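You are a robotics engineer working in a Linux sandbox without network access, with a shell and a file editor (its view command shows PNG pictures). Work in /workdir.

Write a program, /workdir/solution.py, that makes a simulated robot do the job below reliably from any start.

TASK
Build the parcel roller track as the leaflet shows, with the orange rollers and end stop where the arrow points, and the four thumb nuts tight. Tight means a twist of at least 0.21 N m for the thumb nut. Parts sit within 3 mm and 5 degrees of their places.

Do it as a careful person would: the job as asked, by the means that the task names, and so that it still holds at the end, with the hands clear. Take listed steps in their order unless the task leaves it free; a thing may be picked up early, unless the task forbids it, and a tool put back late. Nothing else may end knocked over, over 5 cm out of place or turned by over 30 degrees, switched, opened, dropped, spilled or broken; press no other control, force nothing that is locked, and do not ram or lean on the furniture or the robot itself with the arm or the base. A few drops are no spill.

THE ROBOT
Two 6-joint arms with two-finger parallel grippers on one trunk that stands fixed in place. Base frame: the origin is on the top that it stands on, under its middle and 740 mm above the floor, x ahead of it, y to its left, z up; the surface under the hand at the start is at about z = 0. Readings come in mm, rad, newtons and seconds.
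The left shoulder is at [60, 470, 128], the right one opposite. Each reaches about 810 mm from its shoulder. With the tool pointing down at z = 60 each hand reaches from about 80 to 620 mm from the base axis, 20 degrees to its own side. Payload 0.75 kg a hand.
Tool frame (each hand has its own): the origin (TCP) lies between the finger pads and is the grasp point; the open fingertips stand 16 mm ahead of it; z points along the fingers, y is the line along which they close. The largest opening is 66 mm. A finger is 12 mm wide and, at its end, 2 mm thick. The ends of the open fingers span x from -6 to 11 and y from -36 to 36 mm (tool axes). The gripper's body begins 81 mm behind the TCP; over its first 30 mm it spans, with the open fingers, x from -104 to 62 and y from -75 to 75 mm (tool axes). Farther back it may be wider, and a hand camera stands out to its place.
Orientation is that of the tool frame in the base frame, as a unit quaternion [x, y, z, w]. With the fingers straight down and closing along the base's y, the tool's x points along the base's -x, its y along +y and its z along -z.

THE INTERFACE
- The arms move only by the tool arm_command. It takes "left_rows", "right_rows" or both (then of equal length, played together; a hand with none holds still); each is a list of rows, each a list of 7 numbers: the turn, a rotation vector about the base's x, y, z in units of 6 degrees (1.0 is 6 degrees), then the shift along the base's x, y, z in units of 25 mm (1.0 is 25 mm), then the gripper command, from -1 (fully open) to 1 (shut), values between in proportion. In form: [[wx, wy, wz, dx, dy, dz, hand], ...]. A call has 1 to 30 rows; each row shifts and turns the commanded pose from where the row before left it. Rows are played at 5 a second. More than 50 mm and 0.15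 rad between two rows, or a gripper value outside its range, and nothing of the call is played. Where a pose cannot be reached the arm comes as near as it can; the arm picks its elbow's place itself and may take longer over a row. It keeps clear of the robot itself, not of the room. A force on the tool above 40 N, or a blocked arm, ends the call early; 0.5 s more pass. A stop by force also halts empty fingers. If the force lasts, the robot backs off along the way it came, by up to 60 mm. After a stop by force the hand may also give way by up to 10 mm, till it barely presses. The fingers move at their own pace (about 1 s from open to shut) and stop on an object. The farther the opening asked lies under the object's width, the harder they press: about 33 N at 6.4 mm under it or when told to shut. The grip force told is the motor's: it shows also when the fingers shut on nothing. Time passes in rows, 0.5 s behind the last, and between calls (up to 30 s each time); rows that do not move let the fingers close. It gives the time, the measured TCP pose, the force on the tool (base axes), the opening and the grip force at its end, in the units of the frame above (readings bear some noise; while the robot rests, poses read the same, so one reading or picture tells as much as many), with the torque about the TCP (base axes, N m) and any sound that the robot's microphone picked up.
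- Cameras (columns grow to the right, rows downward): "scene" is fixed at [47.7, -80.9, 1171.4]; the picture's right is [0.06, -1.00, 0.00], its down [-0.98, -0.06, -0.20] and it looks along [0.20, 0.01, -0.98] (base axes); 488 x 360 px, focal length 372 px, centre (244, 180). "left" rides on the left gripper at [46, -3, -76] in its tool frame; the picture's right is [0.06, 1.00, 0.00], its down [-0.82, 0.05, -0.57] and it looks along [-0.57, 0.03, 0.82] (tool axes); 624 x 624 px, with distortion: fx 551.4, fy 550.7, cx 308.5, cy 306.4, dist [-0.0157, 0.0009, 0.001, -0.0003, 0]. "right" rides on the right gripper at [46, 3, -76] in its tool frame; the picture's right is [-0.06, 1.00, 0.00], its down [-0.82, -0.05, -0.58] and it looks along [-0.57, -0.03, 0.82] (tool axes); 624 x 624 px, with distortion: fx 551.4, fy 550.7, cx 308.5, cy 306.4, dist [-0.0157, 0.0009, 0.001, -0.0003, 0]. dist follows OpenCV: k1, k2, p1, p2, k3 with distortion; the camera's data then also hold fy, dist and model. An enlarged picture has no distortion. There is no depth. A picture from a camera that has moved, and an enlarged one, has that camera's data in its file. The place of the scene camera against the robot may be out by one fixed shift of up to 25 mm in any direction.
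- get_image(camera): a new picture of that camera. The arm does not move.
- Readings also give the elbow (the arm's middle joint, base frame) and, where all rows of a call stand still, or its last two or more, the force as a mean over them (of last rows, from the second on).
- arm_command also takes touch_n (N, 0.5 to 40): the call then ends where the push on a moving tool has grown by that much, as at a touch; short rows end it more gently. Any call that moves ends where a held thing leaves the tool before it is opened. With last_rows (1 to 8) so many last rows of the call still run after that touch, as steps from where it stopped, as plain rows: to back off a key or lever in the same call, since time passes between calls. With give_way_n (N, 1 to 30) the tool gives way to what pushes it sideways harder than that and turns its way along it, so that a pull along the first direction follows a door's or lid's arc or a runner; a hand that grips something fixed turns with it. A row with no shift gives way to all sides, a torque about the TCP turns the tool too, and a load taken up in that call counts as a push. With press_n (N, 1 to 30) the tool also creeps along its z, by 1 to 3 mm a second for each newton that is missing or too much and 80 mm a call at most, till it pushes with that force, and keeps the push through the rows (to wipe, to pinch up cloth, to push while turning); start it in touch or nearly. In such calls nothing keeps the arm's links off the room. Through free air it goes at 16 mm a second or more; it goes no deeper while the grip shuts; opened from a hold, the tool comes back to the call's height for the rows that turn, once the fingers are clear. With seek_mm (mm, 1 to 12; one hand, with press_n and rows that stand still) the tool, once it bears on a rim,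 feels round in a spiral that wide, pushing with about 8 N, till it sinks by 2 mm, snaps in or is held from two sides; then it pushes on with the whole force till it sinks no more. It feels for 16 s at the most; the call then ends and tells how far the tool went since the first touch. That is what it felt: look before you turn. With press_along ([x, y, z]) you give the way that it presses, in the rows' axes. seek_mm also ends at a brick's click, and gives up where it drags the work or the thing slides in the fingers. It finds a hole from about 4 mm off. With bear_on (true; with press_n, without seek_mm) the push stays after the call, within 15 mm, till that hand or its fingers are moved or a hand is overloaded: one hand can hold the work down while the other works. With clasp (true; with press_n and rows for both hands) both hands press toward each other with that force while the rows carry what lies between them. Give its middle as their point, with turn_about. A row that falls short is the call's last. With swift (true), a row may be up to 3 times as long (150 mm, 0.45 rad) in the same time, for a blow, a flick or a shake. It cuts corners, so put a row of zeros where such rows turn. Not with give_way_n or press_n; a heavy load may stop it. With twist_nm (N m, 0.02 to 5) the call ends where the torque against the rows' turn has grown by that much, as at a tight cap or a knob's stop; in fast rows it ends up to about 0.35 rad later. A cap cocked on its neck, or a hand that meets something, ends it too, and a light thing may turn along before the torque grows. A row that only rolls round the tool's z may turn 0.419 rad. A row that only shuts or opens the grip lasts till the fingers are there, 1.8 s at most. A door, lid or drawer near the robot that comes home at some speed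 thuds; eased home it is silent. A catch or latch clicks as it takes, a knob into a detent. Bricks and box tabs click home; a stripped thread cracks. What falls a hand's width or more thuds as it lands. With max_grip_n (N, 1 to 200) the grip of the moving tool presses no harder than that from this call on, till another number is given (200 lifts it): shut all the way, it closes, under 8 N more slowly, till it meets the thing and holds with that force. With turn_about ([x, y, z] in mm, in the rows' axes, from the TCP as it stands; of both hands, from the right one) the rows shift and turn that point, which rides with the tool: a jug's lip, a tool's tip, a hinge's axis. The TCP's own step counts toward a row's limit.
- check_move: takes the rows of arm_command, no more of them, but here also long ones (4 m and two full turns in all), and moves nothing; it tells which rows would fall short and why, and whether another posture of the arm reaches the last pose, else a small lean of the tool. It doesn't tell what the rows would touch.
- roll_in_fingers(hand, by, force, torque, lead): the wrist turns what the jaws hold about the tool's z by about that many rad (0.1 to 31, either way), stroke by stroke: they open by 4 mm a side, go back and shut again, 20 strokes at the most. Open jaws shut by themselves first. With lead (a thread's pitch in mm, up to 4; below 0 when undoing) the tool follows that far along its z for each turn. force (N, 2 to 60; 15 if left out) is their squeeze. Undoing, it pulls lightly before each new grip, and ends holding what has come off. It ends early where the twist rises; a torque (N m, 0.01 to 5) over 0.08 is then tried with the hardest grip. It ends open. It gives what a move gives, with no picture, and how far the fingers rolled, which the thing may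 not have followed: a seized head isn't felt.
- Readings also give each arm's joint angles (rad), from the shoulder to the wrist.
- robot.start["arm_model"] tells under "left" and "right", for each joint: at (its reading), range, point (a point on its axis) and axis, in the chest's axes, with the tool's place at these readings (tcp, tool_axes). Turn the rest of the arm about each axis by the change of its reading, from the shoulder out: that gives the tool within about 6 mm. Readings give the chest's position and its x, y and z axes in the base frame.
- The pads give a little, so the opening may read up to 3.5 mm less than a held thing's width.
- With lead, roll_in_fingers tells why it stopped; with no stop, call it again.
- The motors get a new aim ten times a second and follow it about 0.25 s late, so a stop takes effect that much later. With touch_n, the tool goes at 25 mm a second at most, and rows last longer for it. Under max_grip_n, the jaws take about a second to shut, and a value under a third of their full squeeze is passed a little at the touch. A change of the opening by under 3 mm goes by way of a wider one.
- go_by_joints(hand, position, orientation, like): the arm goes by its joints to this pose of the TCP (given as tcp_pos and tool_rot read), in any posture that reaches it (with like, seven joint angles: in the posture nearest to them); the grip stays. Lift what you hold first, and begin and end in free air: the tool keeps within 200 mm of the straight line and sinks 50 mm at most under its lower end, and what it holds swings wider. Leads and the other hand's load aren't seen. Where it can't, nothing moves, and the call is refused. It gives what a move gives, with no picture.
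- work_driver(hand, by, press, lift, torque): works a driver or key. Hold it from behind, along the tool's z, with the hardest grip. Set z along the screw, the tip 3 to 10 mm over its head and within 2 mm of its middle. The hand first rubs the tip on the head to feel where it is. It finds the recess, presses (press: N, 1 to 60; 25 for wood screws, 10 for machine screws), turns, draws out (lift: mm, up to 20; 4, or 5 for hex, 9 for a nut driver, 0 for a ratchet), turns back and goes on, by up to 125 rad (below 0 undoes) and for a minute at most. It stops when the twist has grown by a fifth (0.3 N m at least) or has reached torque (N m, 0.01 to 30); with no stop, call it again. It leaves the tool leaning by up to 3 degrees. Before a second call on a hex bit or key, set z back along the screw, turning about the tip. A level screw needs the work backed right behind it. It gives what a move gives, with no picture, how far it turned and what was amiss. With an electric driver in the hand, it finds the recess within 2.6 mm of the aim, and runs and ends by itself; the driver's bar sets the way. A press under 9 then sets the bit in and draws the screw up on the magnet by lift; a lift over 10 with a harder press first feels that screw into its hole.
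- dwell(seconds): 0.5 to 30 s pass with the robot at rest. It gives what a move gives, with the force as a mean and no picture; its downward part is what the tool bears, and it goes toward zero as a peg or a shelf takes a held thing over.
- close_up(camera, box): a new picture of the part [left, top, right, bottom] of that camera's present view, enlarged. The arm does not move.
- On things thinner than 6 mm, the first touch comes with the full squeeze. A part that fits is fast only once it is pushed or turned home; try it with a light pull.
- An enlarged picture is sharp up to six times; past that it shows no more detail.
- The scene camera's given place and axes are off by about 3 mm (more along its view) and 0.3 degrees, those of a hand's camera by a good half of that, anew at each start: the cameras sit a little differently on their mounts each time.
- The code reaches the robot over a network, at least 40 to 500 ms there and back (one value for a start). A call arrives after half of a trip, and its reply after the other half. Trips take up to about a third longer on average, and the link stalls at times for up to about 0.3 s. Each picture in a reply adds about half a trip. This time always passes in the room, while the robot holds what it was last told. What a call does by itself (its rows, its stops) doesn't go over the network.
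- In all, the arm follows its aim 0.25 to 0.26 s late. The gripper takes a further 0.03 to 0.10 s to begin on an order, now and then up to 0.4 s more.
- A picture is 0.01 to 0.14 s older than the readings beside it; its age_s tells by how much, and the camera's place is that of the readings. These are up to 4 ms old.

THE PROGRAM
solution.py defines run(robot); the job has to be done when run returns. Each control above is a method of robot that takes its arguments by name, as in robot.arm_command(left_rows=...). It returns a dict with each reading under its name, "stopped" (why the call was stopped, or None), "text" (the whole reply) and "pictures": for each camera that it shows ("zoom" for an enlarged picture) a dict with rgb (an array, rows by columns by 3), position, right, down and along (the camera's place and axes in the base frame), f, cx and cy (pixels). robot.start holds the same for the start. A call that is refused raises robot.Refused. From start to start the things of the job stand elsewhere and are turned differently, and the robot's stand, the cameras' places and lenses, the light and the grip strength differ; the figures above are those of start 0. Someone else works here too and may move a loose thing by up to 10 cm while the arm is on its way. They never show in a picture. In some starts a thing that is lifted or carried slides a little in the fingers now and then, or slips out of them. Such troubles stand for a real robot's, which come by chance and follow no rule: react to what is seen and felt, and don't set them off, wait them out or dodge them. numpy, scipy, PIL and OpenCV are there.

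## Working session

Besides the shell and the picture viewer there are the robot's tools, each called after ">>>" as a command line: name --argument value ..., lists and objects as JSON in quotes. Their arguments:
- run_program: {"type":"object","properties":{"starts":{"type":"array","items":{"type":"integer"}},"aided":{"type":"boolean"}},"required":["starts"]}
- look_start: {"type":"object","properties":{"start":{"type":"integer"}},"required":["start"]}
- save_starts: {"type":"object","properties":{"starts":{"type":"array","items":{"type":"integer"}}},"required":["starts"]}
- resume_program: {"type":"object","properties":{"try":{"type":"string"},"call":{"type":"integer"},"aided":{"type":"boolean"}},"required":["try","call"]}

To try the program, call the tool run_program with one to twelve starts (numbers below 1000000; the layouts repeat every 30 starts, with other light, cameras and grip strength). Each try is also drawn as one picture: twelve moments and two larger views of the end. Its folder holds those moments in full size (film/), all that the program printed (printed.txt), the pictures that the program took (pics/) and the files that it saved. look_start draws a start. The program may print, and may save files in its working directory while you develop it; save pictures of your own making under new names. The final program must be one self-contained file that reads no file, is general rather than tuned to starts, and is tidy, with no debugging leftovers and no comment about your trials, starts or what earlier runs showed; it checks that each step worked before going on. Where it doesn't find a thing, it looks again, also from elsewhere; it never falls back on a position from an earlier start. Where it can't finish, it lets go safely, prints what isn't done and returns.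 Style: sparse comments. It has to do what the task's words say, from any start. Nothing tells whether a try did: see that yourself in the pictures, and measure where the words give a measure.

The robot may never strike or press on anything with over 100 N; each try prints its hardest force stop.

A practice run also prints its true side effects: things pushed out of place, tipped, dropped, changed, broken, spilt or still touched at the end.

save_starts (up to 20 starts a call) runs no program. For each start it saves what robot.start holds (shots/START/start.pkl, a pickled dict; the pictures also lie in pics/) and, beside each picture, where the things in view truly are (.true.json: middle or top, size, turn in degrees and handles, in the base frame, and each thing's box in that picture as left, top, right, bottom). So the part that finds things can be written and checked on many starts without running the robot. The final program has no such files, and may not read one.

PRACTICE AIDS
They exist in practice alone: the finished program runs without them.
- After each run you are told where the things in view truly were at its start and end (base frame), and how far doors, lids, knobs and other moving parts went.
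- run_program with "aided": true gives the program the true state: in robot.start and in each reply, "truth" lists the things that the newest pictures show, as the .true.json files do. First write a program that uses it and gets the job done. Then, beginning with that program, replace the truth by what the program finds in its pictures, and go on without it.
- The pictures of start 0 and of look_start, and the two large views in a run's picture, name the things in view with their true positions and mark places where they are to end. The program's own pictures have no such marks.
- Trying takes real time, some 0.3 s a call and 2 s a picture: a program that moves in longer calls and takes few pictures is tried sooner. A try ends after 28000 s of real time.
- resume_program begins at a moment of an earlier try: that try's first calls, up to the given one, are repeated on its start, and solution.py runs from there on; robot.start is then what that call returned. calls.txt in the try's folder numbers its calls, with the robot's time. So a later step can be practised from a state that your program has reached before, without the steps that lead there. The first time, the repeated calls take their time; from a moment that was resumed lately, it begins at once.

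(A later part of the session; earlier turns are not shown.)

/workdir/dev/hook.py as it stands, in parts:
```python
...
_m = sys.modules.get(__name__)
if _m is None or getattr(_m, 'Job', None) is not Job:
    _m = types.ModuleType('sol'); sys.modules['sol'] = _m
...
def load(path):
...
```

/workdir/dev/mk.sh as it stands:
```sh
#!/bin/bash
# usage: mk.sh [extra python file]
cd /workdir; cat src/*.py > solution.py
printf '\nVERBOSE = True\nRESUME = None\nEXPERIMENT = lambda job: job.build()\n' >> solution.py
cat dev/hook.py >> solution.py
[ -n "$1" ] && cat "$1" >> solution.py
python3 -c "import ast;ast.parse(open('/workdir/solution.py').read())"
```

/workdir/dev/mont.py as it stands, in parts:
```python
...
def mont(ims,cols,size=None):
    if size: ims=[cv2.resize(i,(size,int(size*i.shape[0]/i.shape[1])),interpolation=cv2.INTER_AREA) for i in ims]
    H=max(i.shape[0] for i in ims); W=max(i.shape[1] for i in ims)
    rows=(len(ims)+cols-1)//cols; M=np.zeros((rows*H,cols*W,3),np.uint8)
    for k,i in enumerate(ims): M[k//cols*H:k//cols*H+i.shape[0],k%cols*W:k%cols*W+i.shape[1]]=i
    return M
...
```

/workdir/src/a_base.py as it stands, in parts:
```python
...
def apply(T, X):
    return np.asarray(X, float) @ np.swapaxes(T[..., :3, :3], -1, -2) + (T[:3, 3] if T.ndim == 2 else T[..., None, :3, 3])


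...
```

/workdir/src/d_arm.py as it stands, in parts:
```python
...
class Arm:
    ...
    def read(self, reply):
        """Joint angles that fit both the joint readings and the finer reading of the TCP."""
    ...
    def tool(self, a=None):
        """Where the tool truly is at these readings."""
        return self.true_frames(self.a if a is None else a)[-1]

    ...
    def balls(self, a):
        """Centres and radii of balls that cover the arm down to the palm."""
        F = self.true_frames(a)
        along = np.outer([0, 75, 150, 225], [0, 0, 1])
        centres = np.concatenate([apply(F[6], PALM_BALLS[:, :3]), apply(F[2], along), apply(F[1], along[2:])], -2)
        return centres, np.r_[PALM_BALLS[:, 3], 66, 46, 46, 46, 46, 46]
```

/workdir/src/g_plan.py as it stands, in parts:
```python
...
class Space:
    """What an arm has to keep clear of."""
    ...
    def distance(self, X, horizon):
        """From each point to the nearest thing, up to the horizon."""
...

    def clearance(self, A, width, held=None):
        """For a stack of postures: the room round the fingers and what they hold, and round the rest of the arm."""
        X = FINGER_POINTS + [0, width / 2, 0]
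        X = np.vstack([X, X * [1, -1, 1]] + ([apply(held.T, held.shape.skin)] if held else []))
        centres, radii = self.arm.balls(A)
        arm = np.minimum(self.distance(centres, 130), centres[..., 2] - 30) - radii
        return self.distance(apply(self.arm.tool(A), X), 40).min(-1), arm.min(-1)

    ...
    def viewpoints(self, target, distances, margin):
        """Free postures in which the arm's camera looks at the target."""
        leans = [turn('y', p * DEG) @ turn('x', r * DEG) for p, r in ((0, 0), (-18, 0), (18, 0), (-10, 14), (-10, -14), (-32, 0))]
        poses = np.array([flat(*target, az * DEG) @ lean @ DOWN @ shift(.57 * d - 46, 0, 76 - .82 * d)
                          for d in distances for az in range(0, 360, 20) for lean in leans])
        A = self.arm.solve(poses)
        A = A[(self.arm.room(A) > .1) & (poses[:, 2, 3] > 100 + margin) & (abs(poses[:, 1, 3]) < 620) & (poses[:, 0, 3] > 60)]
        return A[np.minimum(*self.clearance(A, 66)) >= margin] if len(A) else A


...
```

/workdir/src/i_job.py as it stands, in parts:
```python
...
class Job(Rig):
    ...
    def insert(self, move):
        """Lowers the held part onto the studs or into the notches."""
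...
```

```bash
cd /workdir; wc -l src/*.py solution.py; python3 - <<'E'
s=open('dev/hook.py').read()
s=s.replace("if _m is None or getattr(_m, 'Job', None) is not Job:","if __name__ != '__main__':")
open('dev/hook.py','w').write(s)
s=open('src/g_plan.py').read()
s=s.replace("def clearance(self, A, width, held=None):","def clearance(self, A, width, held=None, horizon=30):")
s=s.replace("arm = np.minimum(self.distance(centres, 130), centres[..., 2] - 30) - radii","arm = np.minimum(self.distance(centres, horizon + radii.max()), centres[..., 2] - 30) - radii")
s=s.replace("return self.distance(apply(self.arm.tool(A), X), 40).min(-1), arm.min(-1)","return self.distance(apply(self.arm.tool(A), X), horizon).min(-1), arm.min(-1)")
s=s.replace("self.clearance(A, 66)) >= margin]","self.clearance(A, 66, horizon=margin + 1)) >= margin]")
open('src/g_plan.py','w').write(s)
E
dev/mk.sh
```

```text
    92 src/a_base.py
   184 src/b_shapes.py
   187 src/c_view.py
   128 src/d_arm.py
   266 src/e_world.py
   142 src/f_find.py
   199 src/g_plan.py
   161 src/h_rig.py
   334 src/i_job.py
  1779 solution.py
  3472 total
```

>>> run_program --starts '[0]' --aided true

```text
start 0: the program ran to its end; ended at 9 s after 9 calls; force stops 0; side effects: none; picture: runs/011_start0/film.png
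truly, at the start (base frame, mm): track bed middle [218.0, 5.0, 39.0], turned 80.0 degrees; notched rail middle [306.0, 244.0, 15.0], turned 179.0 degrees; guide bar middle [355.0, 298.0, 8.0], turned 4.0 degrees; spacer middle [356.0, 67.0, 6.0], turned -172.0 degrees; notched rail middle [329.0, -208.0, 15.0], turned -7.0 degrees; guide bar middle [381.0, -270.0, 8.0], turned 0.0 degrees; spacer middle [486.0, -307.0, 6.0], turned -76.0 degrees; end stop middle [464.0, 29.0, 12.0], turned 14.0 degrees; steel roller middle [257.0, 400.0, 24.0], turned 0.0 degrees; steel roller middle [257.0, -380.0, 24.0], turned 0.0 degrees; steel roller middle [369.0, 400.0, 24.0], turned 0.0 degrees; steel roller middle [371.0, -380.0, 24.0], turned 0.0 degrees; steel roller middle [425.0, 400.0, 24.0], turned 0.0 degrees; brake roller middle [315.0, 400.0, 24.0], turned 0.0 degrees; brake roller middle [313.0, -380.0, 24.0], turned 0.0 degrees; thumb nut middle [493.0, 162.0, 8.0], turned -48.0 degrees
truly, at the end (base frame, mm): track bed middle [218.0, 5.0, 39.0], turned 80.0 degrees; notched rail middle [306.0, 244.0, 15.0], turned 179.0 degrees; guide bar middle [355.0, 298.0, 8.0], turned 4.0 degrees; spacer middle [356.0, 67.0, 6.0], turned -172.0 degrees; notched rail middle [329.0, -208.0, 15.0], turned -7.0 degrees; guide bar middle [381.0, -270.0, 8.0], turned 0.0 degrees; spacer middle [486.0, -307.0, 6.0], turned -76.0 degrees; end stop middle [464.0, 29.0, 12.0], turned 14.0 degrees; steel roller middle [257.0, 400.0, 24.0], turned 0.0 degrees; steel roller middle [257.0, -380.0, 24.0], turned 0.0 degrees; steel roller middle [369.0, 400.0, 24.0], turned 0.0 degrees; steel roller middle [371.0, -380.0, 24.0], turned 0.0 degrees; steel roller middle [425.0, 400.0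, 24.0], turned 0.0 degrees; brake roller middle [315.0, 400.0, 24.0], turned 0.0 degrees; brake roller middle [313.0, -380.0, 24.0], turned 0.0 degrees; thumb nut middle [493.0, 162.0, 8.0], turned -48.0 degrees
Traceback (most recent call last):
  File "solution.py", line 1776, in run
    JOB = Job(Proxy(robot)); JOB.survey(); JOB.build()
                             ~~~~~~~~~~^^
  File "solution.py", line 1431, in survey
    raise Trouble('the %s camera does not show the parts' % arm.name)
sol.Trouble: the left camera does not show the parts

END call 9 t 8.4 cpu 7.696485349
```

```bash
cd /workdir; cat > dev/st.py <<'E'
import glob,sys
exec(''.join(open(f).read() for f in sorted(glob.glob('/workdir/src/*.py'))))
VERBOSE=True
exec(open('/workdir/dev/hook.py').read())
sys.path.insert(0,'/workdir/dev'); from mont import mont
E
python3 - <<'E'
exec(open('/workdir/dev/st.py').read())
J,n=load(glob.glob('runs/011_start0/state*end.pkl')[0]); W=J.world; arm=J.arms[0]
sp=Space(W,arm); print(W.leaflets[1][:3,3], len(sp.viewpoints(W.bed.T[:3,3],(420,),20)))
print(sp.clearance(arm.a,66,horizon=100))
c,r=arm.balls(arm.a); print(sp.distance(c,200)-r)
E
```

```text
[541.03   5.5    0.  ] 25
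(np.float64(100.0), np.float64(53.27034804156318))
[165.   165.   165.   165.   165.   163.   181.   152.   150.   134.   154.   154.   154.    53.27 126.41]
```

```bash
cd /workdir; python3 - <<'E'
s=open('src/d_arm.py').read()
s=s.replace("apply(F[1], along[2:])], -2)","apply(F[1], along[3:])], -2)").replace("66, 46, 46, 46, 46, 46]","66, 46, 46, 46, 46]")
open('src/d_arm.py','w').write(s)
E
python3 - <<'E'
exec(open('/workdir/dev/st.py').read())
J,n=load(glob.glob('runs/011_start0/state*end.pkl')[0]); W=J.world; arm=J.arms[0]
sp=Space(W,arm); print([len(sp.viewpoints(W.bed.T[:3,3],(d,),m)) for d,m in ((420,70),(350,70),(280,40))])
E
dev/mk.sh
```

```text
[20, 16, 22]
```

>>> run_program --starts '[0]' --aided true

```text
start 0: the program ran to its end; ended at 450 s after 416 calls; force stops 0; side effects: track rail1 is still touched; picture: runs/012_start0/film.png
truly, at the start (base frame, mm): track bed middle [218.0, 5.0, 39.0], turned 80.0 degrees; notched rail middle [306.0, 244.0, 15.0], turned 179.0 degrees; guide bar middle [355.0, 298.0, 8.0], turned 4.0 degrees; spacer middle [356.0, 67.0, 6.0], turned -172.0 degrees; notched rail middle [329.0, -208.0, 15.0], turned -7.0 degrees; guide bar middle [381.0, -270.0, 8.0], turned 0.0 degrees; spacer middle [486.0, -307.0, 6.0], turned -76.0 degrees; end stop middle [464.0, 29.0, 12.0], turned 14.0 degrees; steel roller middle [257.0, 400.0, 24.0], turned 0.0 degrees; steel roller middle [257.0, -380.0, 24.0], turned 0.0 degrees; steel roller middle [369.0, 400.0, 24.0], turned 0.0 degrees; steel roller middle [371.0, -380.0, 24.0], turned 0.0 degrees; steel roller middle [425.0, 400.0, 24.0], turned 0.0 degrees; brake roller middle [315.0, 400.0, 24.0], turned 0.0 degrees; brake roller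 middle [313.0, -380.0, 24.0], turned 0.0 degrees; thumb nut middle [493.0, 162.0, 8.0], turned -48.0 degrees
truly, at the end (base frame, mm): track bed middle [218.0, 5.0, 39.0], turned 80.0 degrees; notched rail middle [306.0, 244.0, 15.0], turned 179.0 degrees; guide bar middle [355.0, 298.0, 8.0], turned 4.0 degrees; spacer middle [356.0, 67.0, 6.0], turned -172.0 degrees; notched rail middle [271.0, -42.0, 104.0], turned 80.0 degrees; guide bar middle [381.0, -270.0, 8.0], turned 0.0 degrees; spacer middle [486.0, -307.0, 6.0], turned -76.0 degrees; end stop middle [464.0, 29.0, 12.0], turned 14.0 degrees; steel roller middle [257.0, 400.0, 24.0], turned 0.0 degrees; steel roller middle [257.0, -380.0, 24.0], turned 0.0 degrees; steel roller middle [369.0, 400.0, 24.0], turned 0.0 degrees; steel roller middle [371.0, -380.0, 24.0], turned 0.0 degrees; steel roller middle [425.0, 400.0, 24.0], turned 0.0 degrees; brake roller middle [315.0, 400.0, 24.0], turned 0.0 degrees; brake roller middle [313.0, -380.0, 24.0], turned 0.0 degrees; thumb nut middle [493.0, 162.0, 8.0], turned -48.0 degrees
 0.83 27.47 -0.35] sd[1.56 1.54 1.52 1.4  1.29 0.71] low:rai0.00
   v396 l sh0.52 bed(218.7 2.6 79.91) rail 347:0.04 slid[-6.26 -0.84 -1.05  0.83 27.47 -0.35] sd[1.55 1.54 1.52 1.4  1.29 0.7 ] low:rai0.04
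Trying again: the rail is not to be seen in the fingers
      g398 z125.0 e[  0.22  -1.52 -10.36] r[-1.14  0.49 -0.17] f[ 0.  1. -4.]
== rail call 398 t 422 lost []
      g402 z116.3 e[0.99 1.37 7.54] r[ 0.65 -0.33  0.02] f[ 0. -0. -0.]
      g404 z109.3 e[-0.35  0.48  2.17] r[ 0.31  0.09 -0.07] f[-1.  1. -1.]
   v406 r sh0.34 bed(218.8 2.9 79.93) rail 246:0.01 slid[-6.26 -0.85 -1.09  0.83 27.47 -0.35] sd[1.85 1.84 1.82 1.64 1.55 0.84] low:rai0.01
   v405 l sh0.51 bed(218.8 2.8 79.90) rail 357:0.01 slid[-6.26 -0.85 -1.07  0.83 27.47 -0.35] sd[1.84 1.84 1.82 1.64 1.55 0.83] low:rai0.01
Trying again: the rail is not to be seen in the fingers
== rail call 406 t 434 lost []
      g410 z116.4 e[0.3  0.91 6.48] r[ 0.56 -0.32  0.13] f[-0. -0.  1.]
      g412 z109.4 e[-0.26  1.03  2.61] r[ 0.32 -0.    0.21] f[1. 0. 1.]
      g413 z109.4 e[-0.67  0.59  0.26] r[0.11 0.08 0.25] f[0. 0. 1.]
      g414 z109.4 e[ 0.19 -0.67 -0.35] r[-0.23  0.03 -0.11] f[-1. -2. -1.]
   v416 r sh0.32 bed(218.8 2.7 79.93) rail 245:0.00 slid[-6.26 -0.84 -1.11  0.83 27.47 -0.35] sd[2.1  2.09 2.08 1.85 1.77 0.96] low:rai0.00
   v415 l sh0.50 bed(218.7 2.7 79.89) rail 359:0.01 slid[-6.26 -0.84 -1.1   0.83 27.47 -0.35] sd[2.09 2.09 2.08 1.85 1.77 0.95] low:rai0.01
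Trying again: the rail is not to be seen in the fingers
Traceback (most recent call last):
  File "solution.py", line 1776, in run
    JOB = Job(Proxy(robot)); JOB.survey(); JOB.build()
                                           ~~~~~~~~~^^
  File "solution.py", line 1687, in build
    self.step(kind, self.open_goals(kind))
    ~~~~~~~~~^^^^^^^^^^^^^^^^^^^^^^^^^^^^^
  File "solution.py", line 1723, in g
    r = f(s, *a, **k)
  File "solution.py", line 1677, in step
    self.place(self.move)
    ~~~~~~~~~~^^^^^^^^^^^
  File "solution.py", line 1618, in place
    self.insert(move)
    ~~~~~~~~~~~^^^^^^
  File "solution.py", line 1584, in insert
    look(1.)
    ~~~~^^^^
  File "solution.py", line 1573, in look
    self.follow(self.look_together(arm, X), part, slack)
    ~~~~~~~~~~~^^^^^^^^^^^^^^^^^^^^^^^^^^^^^^^^^^^^^^^^^
  File "solution.py", line 1550, in follow
    raise Trouble('the %s is not to be seen in the fingers' % part.kind)
sol.Trouble: the rail is not to be seen in the fingers

END call 416 t 449.9 cpu 55.355049930999996
```

```bash
cd /workdir; head -150 runs/012_start0/printed.txt | cut -c1-200
```

```text
   v12 l sh0.82 bed(218.1 4.5 79.97)  low:
   v14 l sh0.79 bed(218.6 3.4 79.99)  low:
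   v16 l sh0.83 bed(219.0 4.6 79.98)  low:
   v18 l sh0.73 bed(219.2 3.6 79.96)  low:ora0.00
   v20 l sh0.75 bed(219.1 3.8 79.96)  low:ste0.49
   v22 l sh0.78 bed(219.2 3.7 79.96)  low:
   v24 l sh0.89 bed(219.4 3.7 79.98)  low:
   v29 r sh0.65 bed(219.4 3.6 79.97)  low:rai0.23 nut0.41
   v31 r sh0.76 bed(218.9 2.2 79.93)  low:
   v33 r sh0.71 bed(218.5 2.2 79.90)  low:
   v35 r sh0.80 bed(218.6 2.4 79.91)  low:
   v37 r sh0.72 bed(219.1 2.6 79.96)  low:ste0.43 nut0.42
   v39 r sh0.78 bed(219.2 2.6 79.96)  low:
   v41 r sh0.72 bed(219.2 2.7 79.95)  low:nut0.36
   v12 l sh0.82 bed(217.4 4.1 80.19)  low:
   v14 l sh0.63 bed(216.1 5.8 80.30)  low:
   v16 l sh0.74 bed(215.8 3.5 80.20)  low:bar0.00
   v18 l sh0.75 bed(217.9 2.4 79.98)  low:
   v20 l sh0.74 bed(217.3 2.7 79.99)  low:ste0.42
   v22 l sh0.76 bed(217.5 2.8 79.97)  low:
   v24 l sh0.88 bed(218.0 2.6 79.92)  low:
   v29 r sh0.75 bed(218.4 2.7 79.95)  low:nut0.44
   v31 r sh0.76 bed(218.7 2.5 79.98)  low:
   v33 r sh0.72 bed(218.3 2.4 79.94)  low:
   v35 r sh0.80 bed(218.9 2.7 80.00)  low:
   v37 r sh0.74 bed(219.1 2.8 80.02)  low:nut0.24
   v39 r sh0.78 bed(219.1 2.8 80.02)  low:
   v41 r sh0.74 bed(219.1 2.9 80.01)  low:nut0.41
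   v9 s sh0.77 bed(219.1 2.9 80.01)  low:ora0.34 ora0.26
== rail call 42 t 96 lost []
  pick rail right at [ 330. -211.] cost 2.7 tilt 0 -> [  0. -60.  10.]
      g44 z79.0 e[-0.33  0.81  0.74] r[-0.4  -0.2  -0.15] f[-0.  0.  2.]
   v45 r sh0.49 bed(218.7 2.9 80.01) rail 285:0.00 low:rai0.00
Trying again: the rail is not where it was
      g46 z125.0 e[-0.39 -1.4  -5.48] r[-0.41  0.64  0.17] f[ 0.  1. -2.]
== rail call 46 t 106 lost ['rail']
   v49 r sh0.89 bed(218.7 2.9 80.01)  low:
  pick rail right at [ 310. -192.] cost 2.9 tilt 0 -> [  0. -60.  10.]
      g51 z79.0 e[-0.88  0.85  1.1 ] r[ 0.09 -0.15  0.06] f[-0.  1.  2.]
   v52 r sh0.80 bed(218.7 2.9 80.01) rail 293:0.73 low:
      g54 z54.0 e[-1.11 -0.65  0.86] r[ 0.04 -0.03  0.02] f[0. 0. 1.]
      g55 z28.0 e[0.56 0.12 0.03] r[-0.07 -0.22 -0.23] f[-0.  1.  2.]
      g56 z22.0 e[ 0.13 -0.32  0.03] r[ 0.02  0.09 -0.05] f[0. 0. 3.]
      g58 z86.5 e[-0.06 -2.32 -6.89] r[-0.99  0.64 -0.34] f[ 0.  1. -5.]
   v59 r sh0.82 bed(218.6 2.9 80.00) rail 306:0.85 slid[-0.42 -1.01  0.36  0.34 -0.35 -0.31] sd[0.39 0.33 0.28 0.43 0.13 0.07] low:
      g63 z115.7 e[0.4  0.51 1.78] r[ 0.22  0.26 -0.17] f[2. 0. 0.]
      g65 z108.7 e[-0.63  0.73  1.35] r[ 0.01 -0.2  -0.06] f[ 0.  0. -1.]
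   v67 r sh0.79 bed(218.8 3.2 80.01) rail 258:0.84 slid[-0.45 -1.    0.35  0.39 -0.38 -0.3 ] sd[0.55 0.3  0.34 0.44 0.13 0.17] low:
   v66 l sh0.59 bed(218.8 2.6 79.92) rail 280:0.12 slid[-0.47 -1.01  0.31  0.39 -0.39 -0.3 ] sd[0.43 0.3  0.34 0.44 0.13 0.1 ] low:rai0.12
      g68 z104.8 e[-1.9  -0.21 -1.22] r[-0.1   0.01  0.22] f[-2. -1. -1.]
      g69 z104.8 e[-1.1  -1.1  -1.33] r[-0.14  0.29  0.14] f[-2. -4. -2.]
      g70 z104.8 e[-0.06 -1.48 -1.34] r[-0.24  0.09 -0.21] f[-2. -3. -3.]
      g71 z101.8 e[1.35 0.68 0.12] r[ 0.3  -0.35  0.12] f[ 1.  1. -0.]
      g72 z101.8 e[ 0.82 -0.03 -0.4 ] r[-0.34  0.08  0.07] f[-3. -6. -3.]
      g73 z101.8 e[ 0.62  0.52 -1.92] r[-0.14  0.08 -0.25] f[ 3.  5. -0.]
      g74 z101.8 e[-0.32  0.17 -2.31] r[-0.24  0.09  0.04] f[ 3.  5. -1.]
      g75 z101.8 e[-0.42 -0.12 -2.23] r[-0.31  0.14  0.37] f[ 1.  1. -4.]
      g76 z101.8 e[ 0.03  0.07 -1.89] r[-0.08  0.28  0.19] f[ 2.  6. -2.]
      g77 z101.8 e[ 0.81 -0.4  -1.5 ] r[-0.17  0.07 -0.28] f[ 2.  3. -3.]
      g78 z101.8 e[ 0.79  0.01 -0.59] r[-0.    0.03 -0.2 ] f[ 4.  6. -1.]
      g79 z97.8 e[0.06 0.63 0.53] r[ 0.12 -0.27  0.1 ] f[3. 6. 1.]
      g80 z92.8 e[-0.22  0.78  4.02] r[ 0.24 -0.22  0.14] f[2. 4. 2.]
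   v82 r sh0.77 bed(218.6 2.6 79.92) rail 258:0.88 slid[-0.75 -1.03  0.14  0.37  1.23 -0.2 ] sd[0.83 0.3  0.33 0.47 0.14 0.17] low:
   v81 l sh0.62 bed(218.7 2.4 79.89) rail 247:0.14 slid[-0.75 -1.06  0.14  0.38  1.23 -0.2 ] sd[0.48 0.3  0.33 0.47 0.14 0.1 ] low:rai0.14
      g83 z115.2 e[-0.24 -0.89 -3.79] r[-0.26  0.26 -0.11] f[ 0.  1. -4.]
      g84 z108.9 e[-1.26  1.23  1.18] r[-0.06 -0.03  0.13] f[ 3.  7. -2.]
      g85 z108.9 e[-0.36  0.97  1.04] r[ 0.08 -0.01 -0.02] f[ 3.  6. -1.]
   v87 r sh0.77 bed(218.7 2.4 79.89) rail 261:0.88 slid[-0.78 -1.06  0.19  0.31  1.3  -0.2 ] sd[0.85 0.29 0.32 0.45 0.13 0.17] low:
   v86 l sh0.60 bed(218.8 2.3 79.88) rail 277:0.14 slid[-0.78 -1.07  0.19  0.31  1.3  -0.2 ] sd[0.47 0.29 0.32 0.45 0.13 0.09] low:rai0.14
      g88 z104.9 e[-0.01 -0.22 -3.17] r[ 0.08 -0.08 -0.1 ] f[ 3.  4. -1.]
      g89 z104.9 e[-1.08 -1.57 -0.7 ] r[-0.37  0.23  0.02] f[-0. -1. -3.]
      g90 z104.9 e[0.37 0.34 1.68] r[ 0.18 -0.02  0.05] f[-1.  1. -2.]
      g91 z101.9 e[0.32 0.4  1.67] r[ 0.29 -0.12  0.08] f[ 2.  3. -1.]
      g92 z101.9 e[ 1.07 -0.12  1.27] r[ 0.14 -0.31  0.1 ] f[ 1.  2. -1.]
      g93 z101.9 e[ 0.67 -0.05  1.24] r[ 0.14 -0.24 -0.39] f[ 2.  1. -1.]
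      g94 z101.9 e[0.24 0.32 1.31] r[ 0.25 -0.09 -0.15] f[ 0.  2. -1.]
      g95 z101.9 e[-0.48 -0.7   1.41] r[-0.02  0.07  0.08] f[-0. -2. -2.]
      g96 z101.9 e[0.34 0.74 1.58] r[ 0.38 -0.14  0.08] f[ 1.  1. -1.]
      g97 z101.9 e[-0.09 -1.    1.15] r[-0.12 -0.05  0.03] f[-1. -3. -3.]
      g98 z101.9 e[-0.42 -0.62  1.14] r[-0.03  0.06  0.01] f[-3. -3. -2.]
      g99 z97.9 e[0.34 0.92 2.8 ] r[ 0.21 -0.02 -0.05] f[-0. -1.  1.]
      g100 z92.9 e[0.55 1.67 2.38] r[ 0.5  -0.17 -0.02] f[0. 2. 2.]
   v102 r sh0.70 bed(218.7 2.3 79.88) rail 261:0.78 slid[-1.25 -1.03 -0.08  0.4   3.84 -0.22] sd[0.86 0.3  0.32 0.47 0.14 0.17] low:
   v101 l sh0.57 bed(218.7 2.3 79.88) rail 268:0.06 slid[-1.25 -1.03 -0.07  0.4   3.84 -0.22] sd[0.49 0.3  0.32 0.47 0.14 0.1 ] low:rai0.06
      g103 z117.2 e[  0.23  -1.73 -11.42] r[-1.25  0.47 -0.18] f[ 0.  0. -4.]
      g104 z109.1 e[-0.67  1.57 -2.  ] r[-0.09  0.43  0.12] f[ 3.  7. -2.]
      g105 z109.1 e[ 1.2   0.03 -0.28] r[-0.1  -0.22 -0.28] f[ 2.  6. -3.]
      g106 z109.1 e[-0.21 -0.15  0.56] r[ 0.01 -0.03  0.17] f[ 4.  6. -2.]
   v108 r sh0.74 bed(218.6 2.4 79.89) rail 265:0.78 slid[-1.28 -1.04 -0.08  0.41  3.92 -0.21] sd[0.86 0.29 0.31 0.43 0.13 0.16] low:
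   v107 l sh0.58 bed(218.7 2.3 79.88) rail 278:0.04 slid[-1.28 -1.05 -0.08  0.42  3.92 -0.21] sd[0.47 0.29 0.32 0.43 0.13 0.09] low:rai0.04
      g109 z105.1 e[-0.78 -0.56  1.39] r[ 0.01  0.13 -0.07] f[ 0.  1. -1.]
      g110 z105.1 e[0.77 1.25 1.  ] r[ 0.59 -0.3  -0.07] f[ 2.  4. -1.]
      g111 z105.1 e[0.24 0.3  0.78] r[ 0.31 -0.24  0.48] f[ 0.  2. -1.]
      g112 z102.1 e[-0.21 -0.76  2.12] r[ 0.1  -0.08 -0.06] f[ 0.  2. -1.]
      g113 z102.1 e[-0.26 -0.91  2.25] r[ 0.02 -0.06 -0.21] f[-2. -4. -3.]
      g114 z102.1 e[-0.18 -0.73  1.38] r[-0.05 -0.02 -0.22] f[-2. -4. -3.]
      g115 z102.1 e[-0.8   0.36  0.86] r[0.13 0.15 0.16] f[-1. -3. -1.]
      g116 z102.1 e[0.03 0.71 0.32] r[ 0.2  -0.09 -0.04] f[ 0.  1. -1.]
      g117 z102.1 e[ 0.14  0.23 -0.2 ] r[ 0.02 -0.07 -0.13] f[-3. -2. -2.]
      g118 z102.1 e[-0.5  -1.38 -0.29] r[-0.41  0.14  0.21] f[-2. -2. -2.]
      g119 z102.1 e[ 0.06 -0.45  0.32] r[-0.2   0.04 -0.06] f[-1. -3. -3.]
      g120 z98.1 e[-0.09  0.82  0.96] r[ 0.36 -0.05 -0.04] f[2. 2. 2.]
      g121 z93.1 e[-0.17  0.92  3.13] r[ 0.32 -0.02  0.05] f[0. 0. 2.]
   v123 r sh0.73 bed(218.7 2.3 79.88) rail 271:0.76 slid[-1.63 -1.14 -0.19  0.17  5.9  -0.23] sd[0.85 0.29 0.31 0.46 0.13 0.16] low:
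   v122 l sh0.58 bed(218.7 2.3 79.89) rail 281:0.11 slid[-1.63 -1.15 -0.19  0.17  5.9  -0.23] sd[0.48 0.29 0.31 0.46 0.13 0.1 ] low:rai0.11
      g124 z116.1 e[ -0.16  -0.56 -10.31] r[-0.99  0.57  0.01] f[ 0.  1. -3.]
      g125 z109.1 e[ 0.06  1.54 -1.72] r[-0.34 -0.18  0.26] f[ 3.  7. -2.]
      g126 z109.1 e[-0.15  0.4  -0.91] r[-0.07  0.09 -0.06] f[ 2.  6. -2.]
   v128 r sh0.74 bed(218.7 2.3 79.90) rail 295:0.80 slid[-1.65 -1.2  -0.21  0.07  5.98 -0.22] sd[0.85 0.28 0.3  0.43 0.12 0.16] low:
   v127 l sh0.56 bed(218.7 2.3 79.89) rail 280:0.03 slid[-1.65 -1.2  -0.21  0.07  5.98 -0.22] sd[0.47 0.28 0.31 0.43 0.12 0.09] low:rai0.03
      g129 z105.1 e[ 0.83 -0.14 -0.6 ] r[ 0.1  -0.11  0.02] f[ 2.  4. -2.]
      g130 z105.1 e[ 0.84 -0.16 -0.7 ] r[ 0.08 -0.12  0.04] f[-1.  0. -2.]
      g131 z105.1 e[-0.31 -1.56 -0.8 ] r[-0.31  0.22  0.02] f[ 0. -1. -3.]
      g132 z102.1 e[ 0.23 -0.02  2.47] r[0.08 0.02 0.03] f[ 2.  2. -1.]
      g133 z102.1 e[0.67 0.47 1.37] r[ 0.35 -0.12 -0.11] f[ 2.  4. -0.]
      g134 z102.1 e[0.02 0.71 1.35] r[ 0.36 -0.11 -0.1 ] f[ 0.  1. -2.]
      g135 z102.1 e[-0.18  0.47  0.85] r[ 0.28 -0.09 -0.08] f[ 2.  3. -1.]
      g136 z102.1 e[-0.92 -0.55  0.64] r[-0.    0.06 -0.06] f[-1. -1. -2.]
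      g137 z102.1 e[-1.09 -0.92  0.68] r[-0.12  0.13 -0.07] f[-2. -4. -3.]
      g138 z102.1 e[-0.99 -0.81  0.78] r[-0.11  0.13 -0.07] f[-2. -4. -1.]
      g139 z102.1 e[ 0.04 -0.14  1.99] r[ 0.09  0.01 -0.11] f[-2. -5. -2.]
      g140 z98.1 e[1.37 1.85 3.22] r[ 0.62 -0.53  0.35] f[-0.  1.  2.]
      g141 z93.1 e[1.1  1.29 3.62] r[ 0.35 -0.41  0.31] f[-0.  2.  2.]
   v143 r sh0.74 bed(218.6 2.3 79.90) rail 294:0.78 slid[-1.98 -1.22 -0.3   0.05  7.83 -0.14] sd[0.85 0.28 0.3  0.45 0.13 0.16] low:
   v142 l sh0.57 bed(218.7 2.2 79.88) rail 280:0.06 slid[-1.98 -1.24 -0.3   0.06  7.83 -0.14] sd[0.48 0.29 0.31 0.45 0.13 0.09] low:rai0.06
      g144 z115.6 e[ -0.62  -1.54 -11.56] r[-1.16  0.66 -0.02] f[ 1.  1. -4.]
Trying again: the rail does not go in
      g145 z125.0 e[ 0.23  0.17 -2.87] r[-0.1   0.04 -0.02] f[ 1.  2. -4.]
== rail call 145 t 197 lost []
      g150 z116.1 e[-0.38  0.02  2.29] r[0.25 0.   0.04] f[ 2.  3. -2.]
      g152 z109.1 e[0.55 0.39 5.74] r[ 0.6  -0.36 -0.02] f[ 0.  1. -0.]
      g153 z109.1 e[-0.22 -1.18  0.9 ] r[ 0.08 -0.13 -0.  ] f[-1. -3. -1.]
   v155 r sh0.74 bed(218.6 2.3 79.90) rail 302:0.79 slid[-2.03 -1.24 -0.34  0.07  7.88 -0.15] sd[0.85 0.28 0.3  0.41 0.12 0.16] low:
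   v154 l sh0.78 bed(219.0 2.9 79.86) rail 179:0.52 slid[-2.04 -1.22 -0.43  0.11  7.87 -0.15] sd[0.33 0.25 0.2  0.38 0.08 0.11] low:
      g156 z108.3 e[-0.26 -0.98 -0.51] r[-0.24  0.08  0.04] f[-3. -5. -3.]
      g157 z108.3 e[0.39 1.33 0.01] r[ 0.07  0.16 -0.06] f[-1. -2. -2.]
      g158 z108.3 e[ 0.28  0.88 -1.38] r[ 0.02  0.1  -0.04] f[ 2.  4. -1.]
      g159 z108.3 e[-0.48 -1.12 -3.59] r[-0.4   0.29 -0.05] f[ 3.  6. -2.]
      g160 z108.3 e[ 0.97 -1.22 -3.22] r[-0.4  -0.17 -0.06] f[ 2.  4. -3.]
      g161 z108.3 e[-1.65 -0.05 -2.51] r[-0.15  0.24  0.25] f[-0.  2. -5.]
      g162 z108.3 e[-0.11 -0.48 -1.22] r[-0.29 -0.09 -0.08] f[ 1.  1. -4.]
   v164 r sh0.78 bed(219.0 3.0 79.86) rail 302:0.78 slid[-1.99 -1.21 -0.3   0.05  7.84 -0.14] sd[0.36 0.26 0.26 0.42 0.12 0.1 ] low:
   v163 l sh0.77 bed(219.1 3.0 79.84) rail 181:0.47 slid[-2.03 -1.14 -0.39  0.13  7.85 -0.14] sd[0.28 0.24 0.19 0.38 0.08 0.09] low:rai0.47
      g165 z105.2 e[-0.03  1.46  2.6 ] r[ 0.44 -0.14  0.08] f[ 1.  3. -1.]
      g166 z105.2 e[0.16 0.55 0.95] r[ 0.3  -0.03 -0.1 ] f[ 0.  3. -2.]
      g167 z105.2 e[0.04 0.19 0.63] r[ 0.23 -0.02 -0.1 ] f[ 1.  3. -2.]
      g168 z102.2 e[ 0.47 -0.61  3.05] r[ 0.06 -0.15  0.15] f[ 2.  2. -1.]
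      g169 z102.2 e[0.37 0.14 1.46] r[ 0.33 -0.21 -0.11] f[ 2.  2. -0.]
      g170 z102.2 e[ 0.19 -0.76  1.18] r[ 0.09 -0.11 -0.02] f[-1. -1. -2.]
      g171 z102.2 e[ 0.05 -0.92  1.18] r[ 0.02 -0.09  0.18] f[-2. -3. -3.]
```

```bash
cd /workdir; python3 - <<'E'
import cv2,sys
sys.path.insert(0,'dev'); from mont import mont
ims=[cv2.imread('runs/012_start0/v%s.jpg'%n) for n in ('0066_l','0067_r','0081_l','0082_r','0154_l','0059_r')]
cv2.imwrite('view/a.png',mont(ims,3))
E
```

```text
(no output)
```

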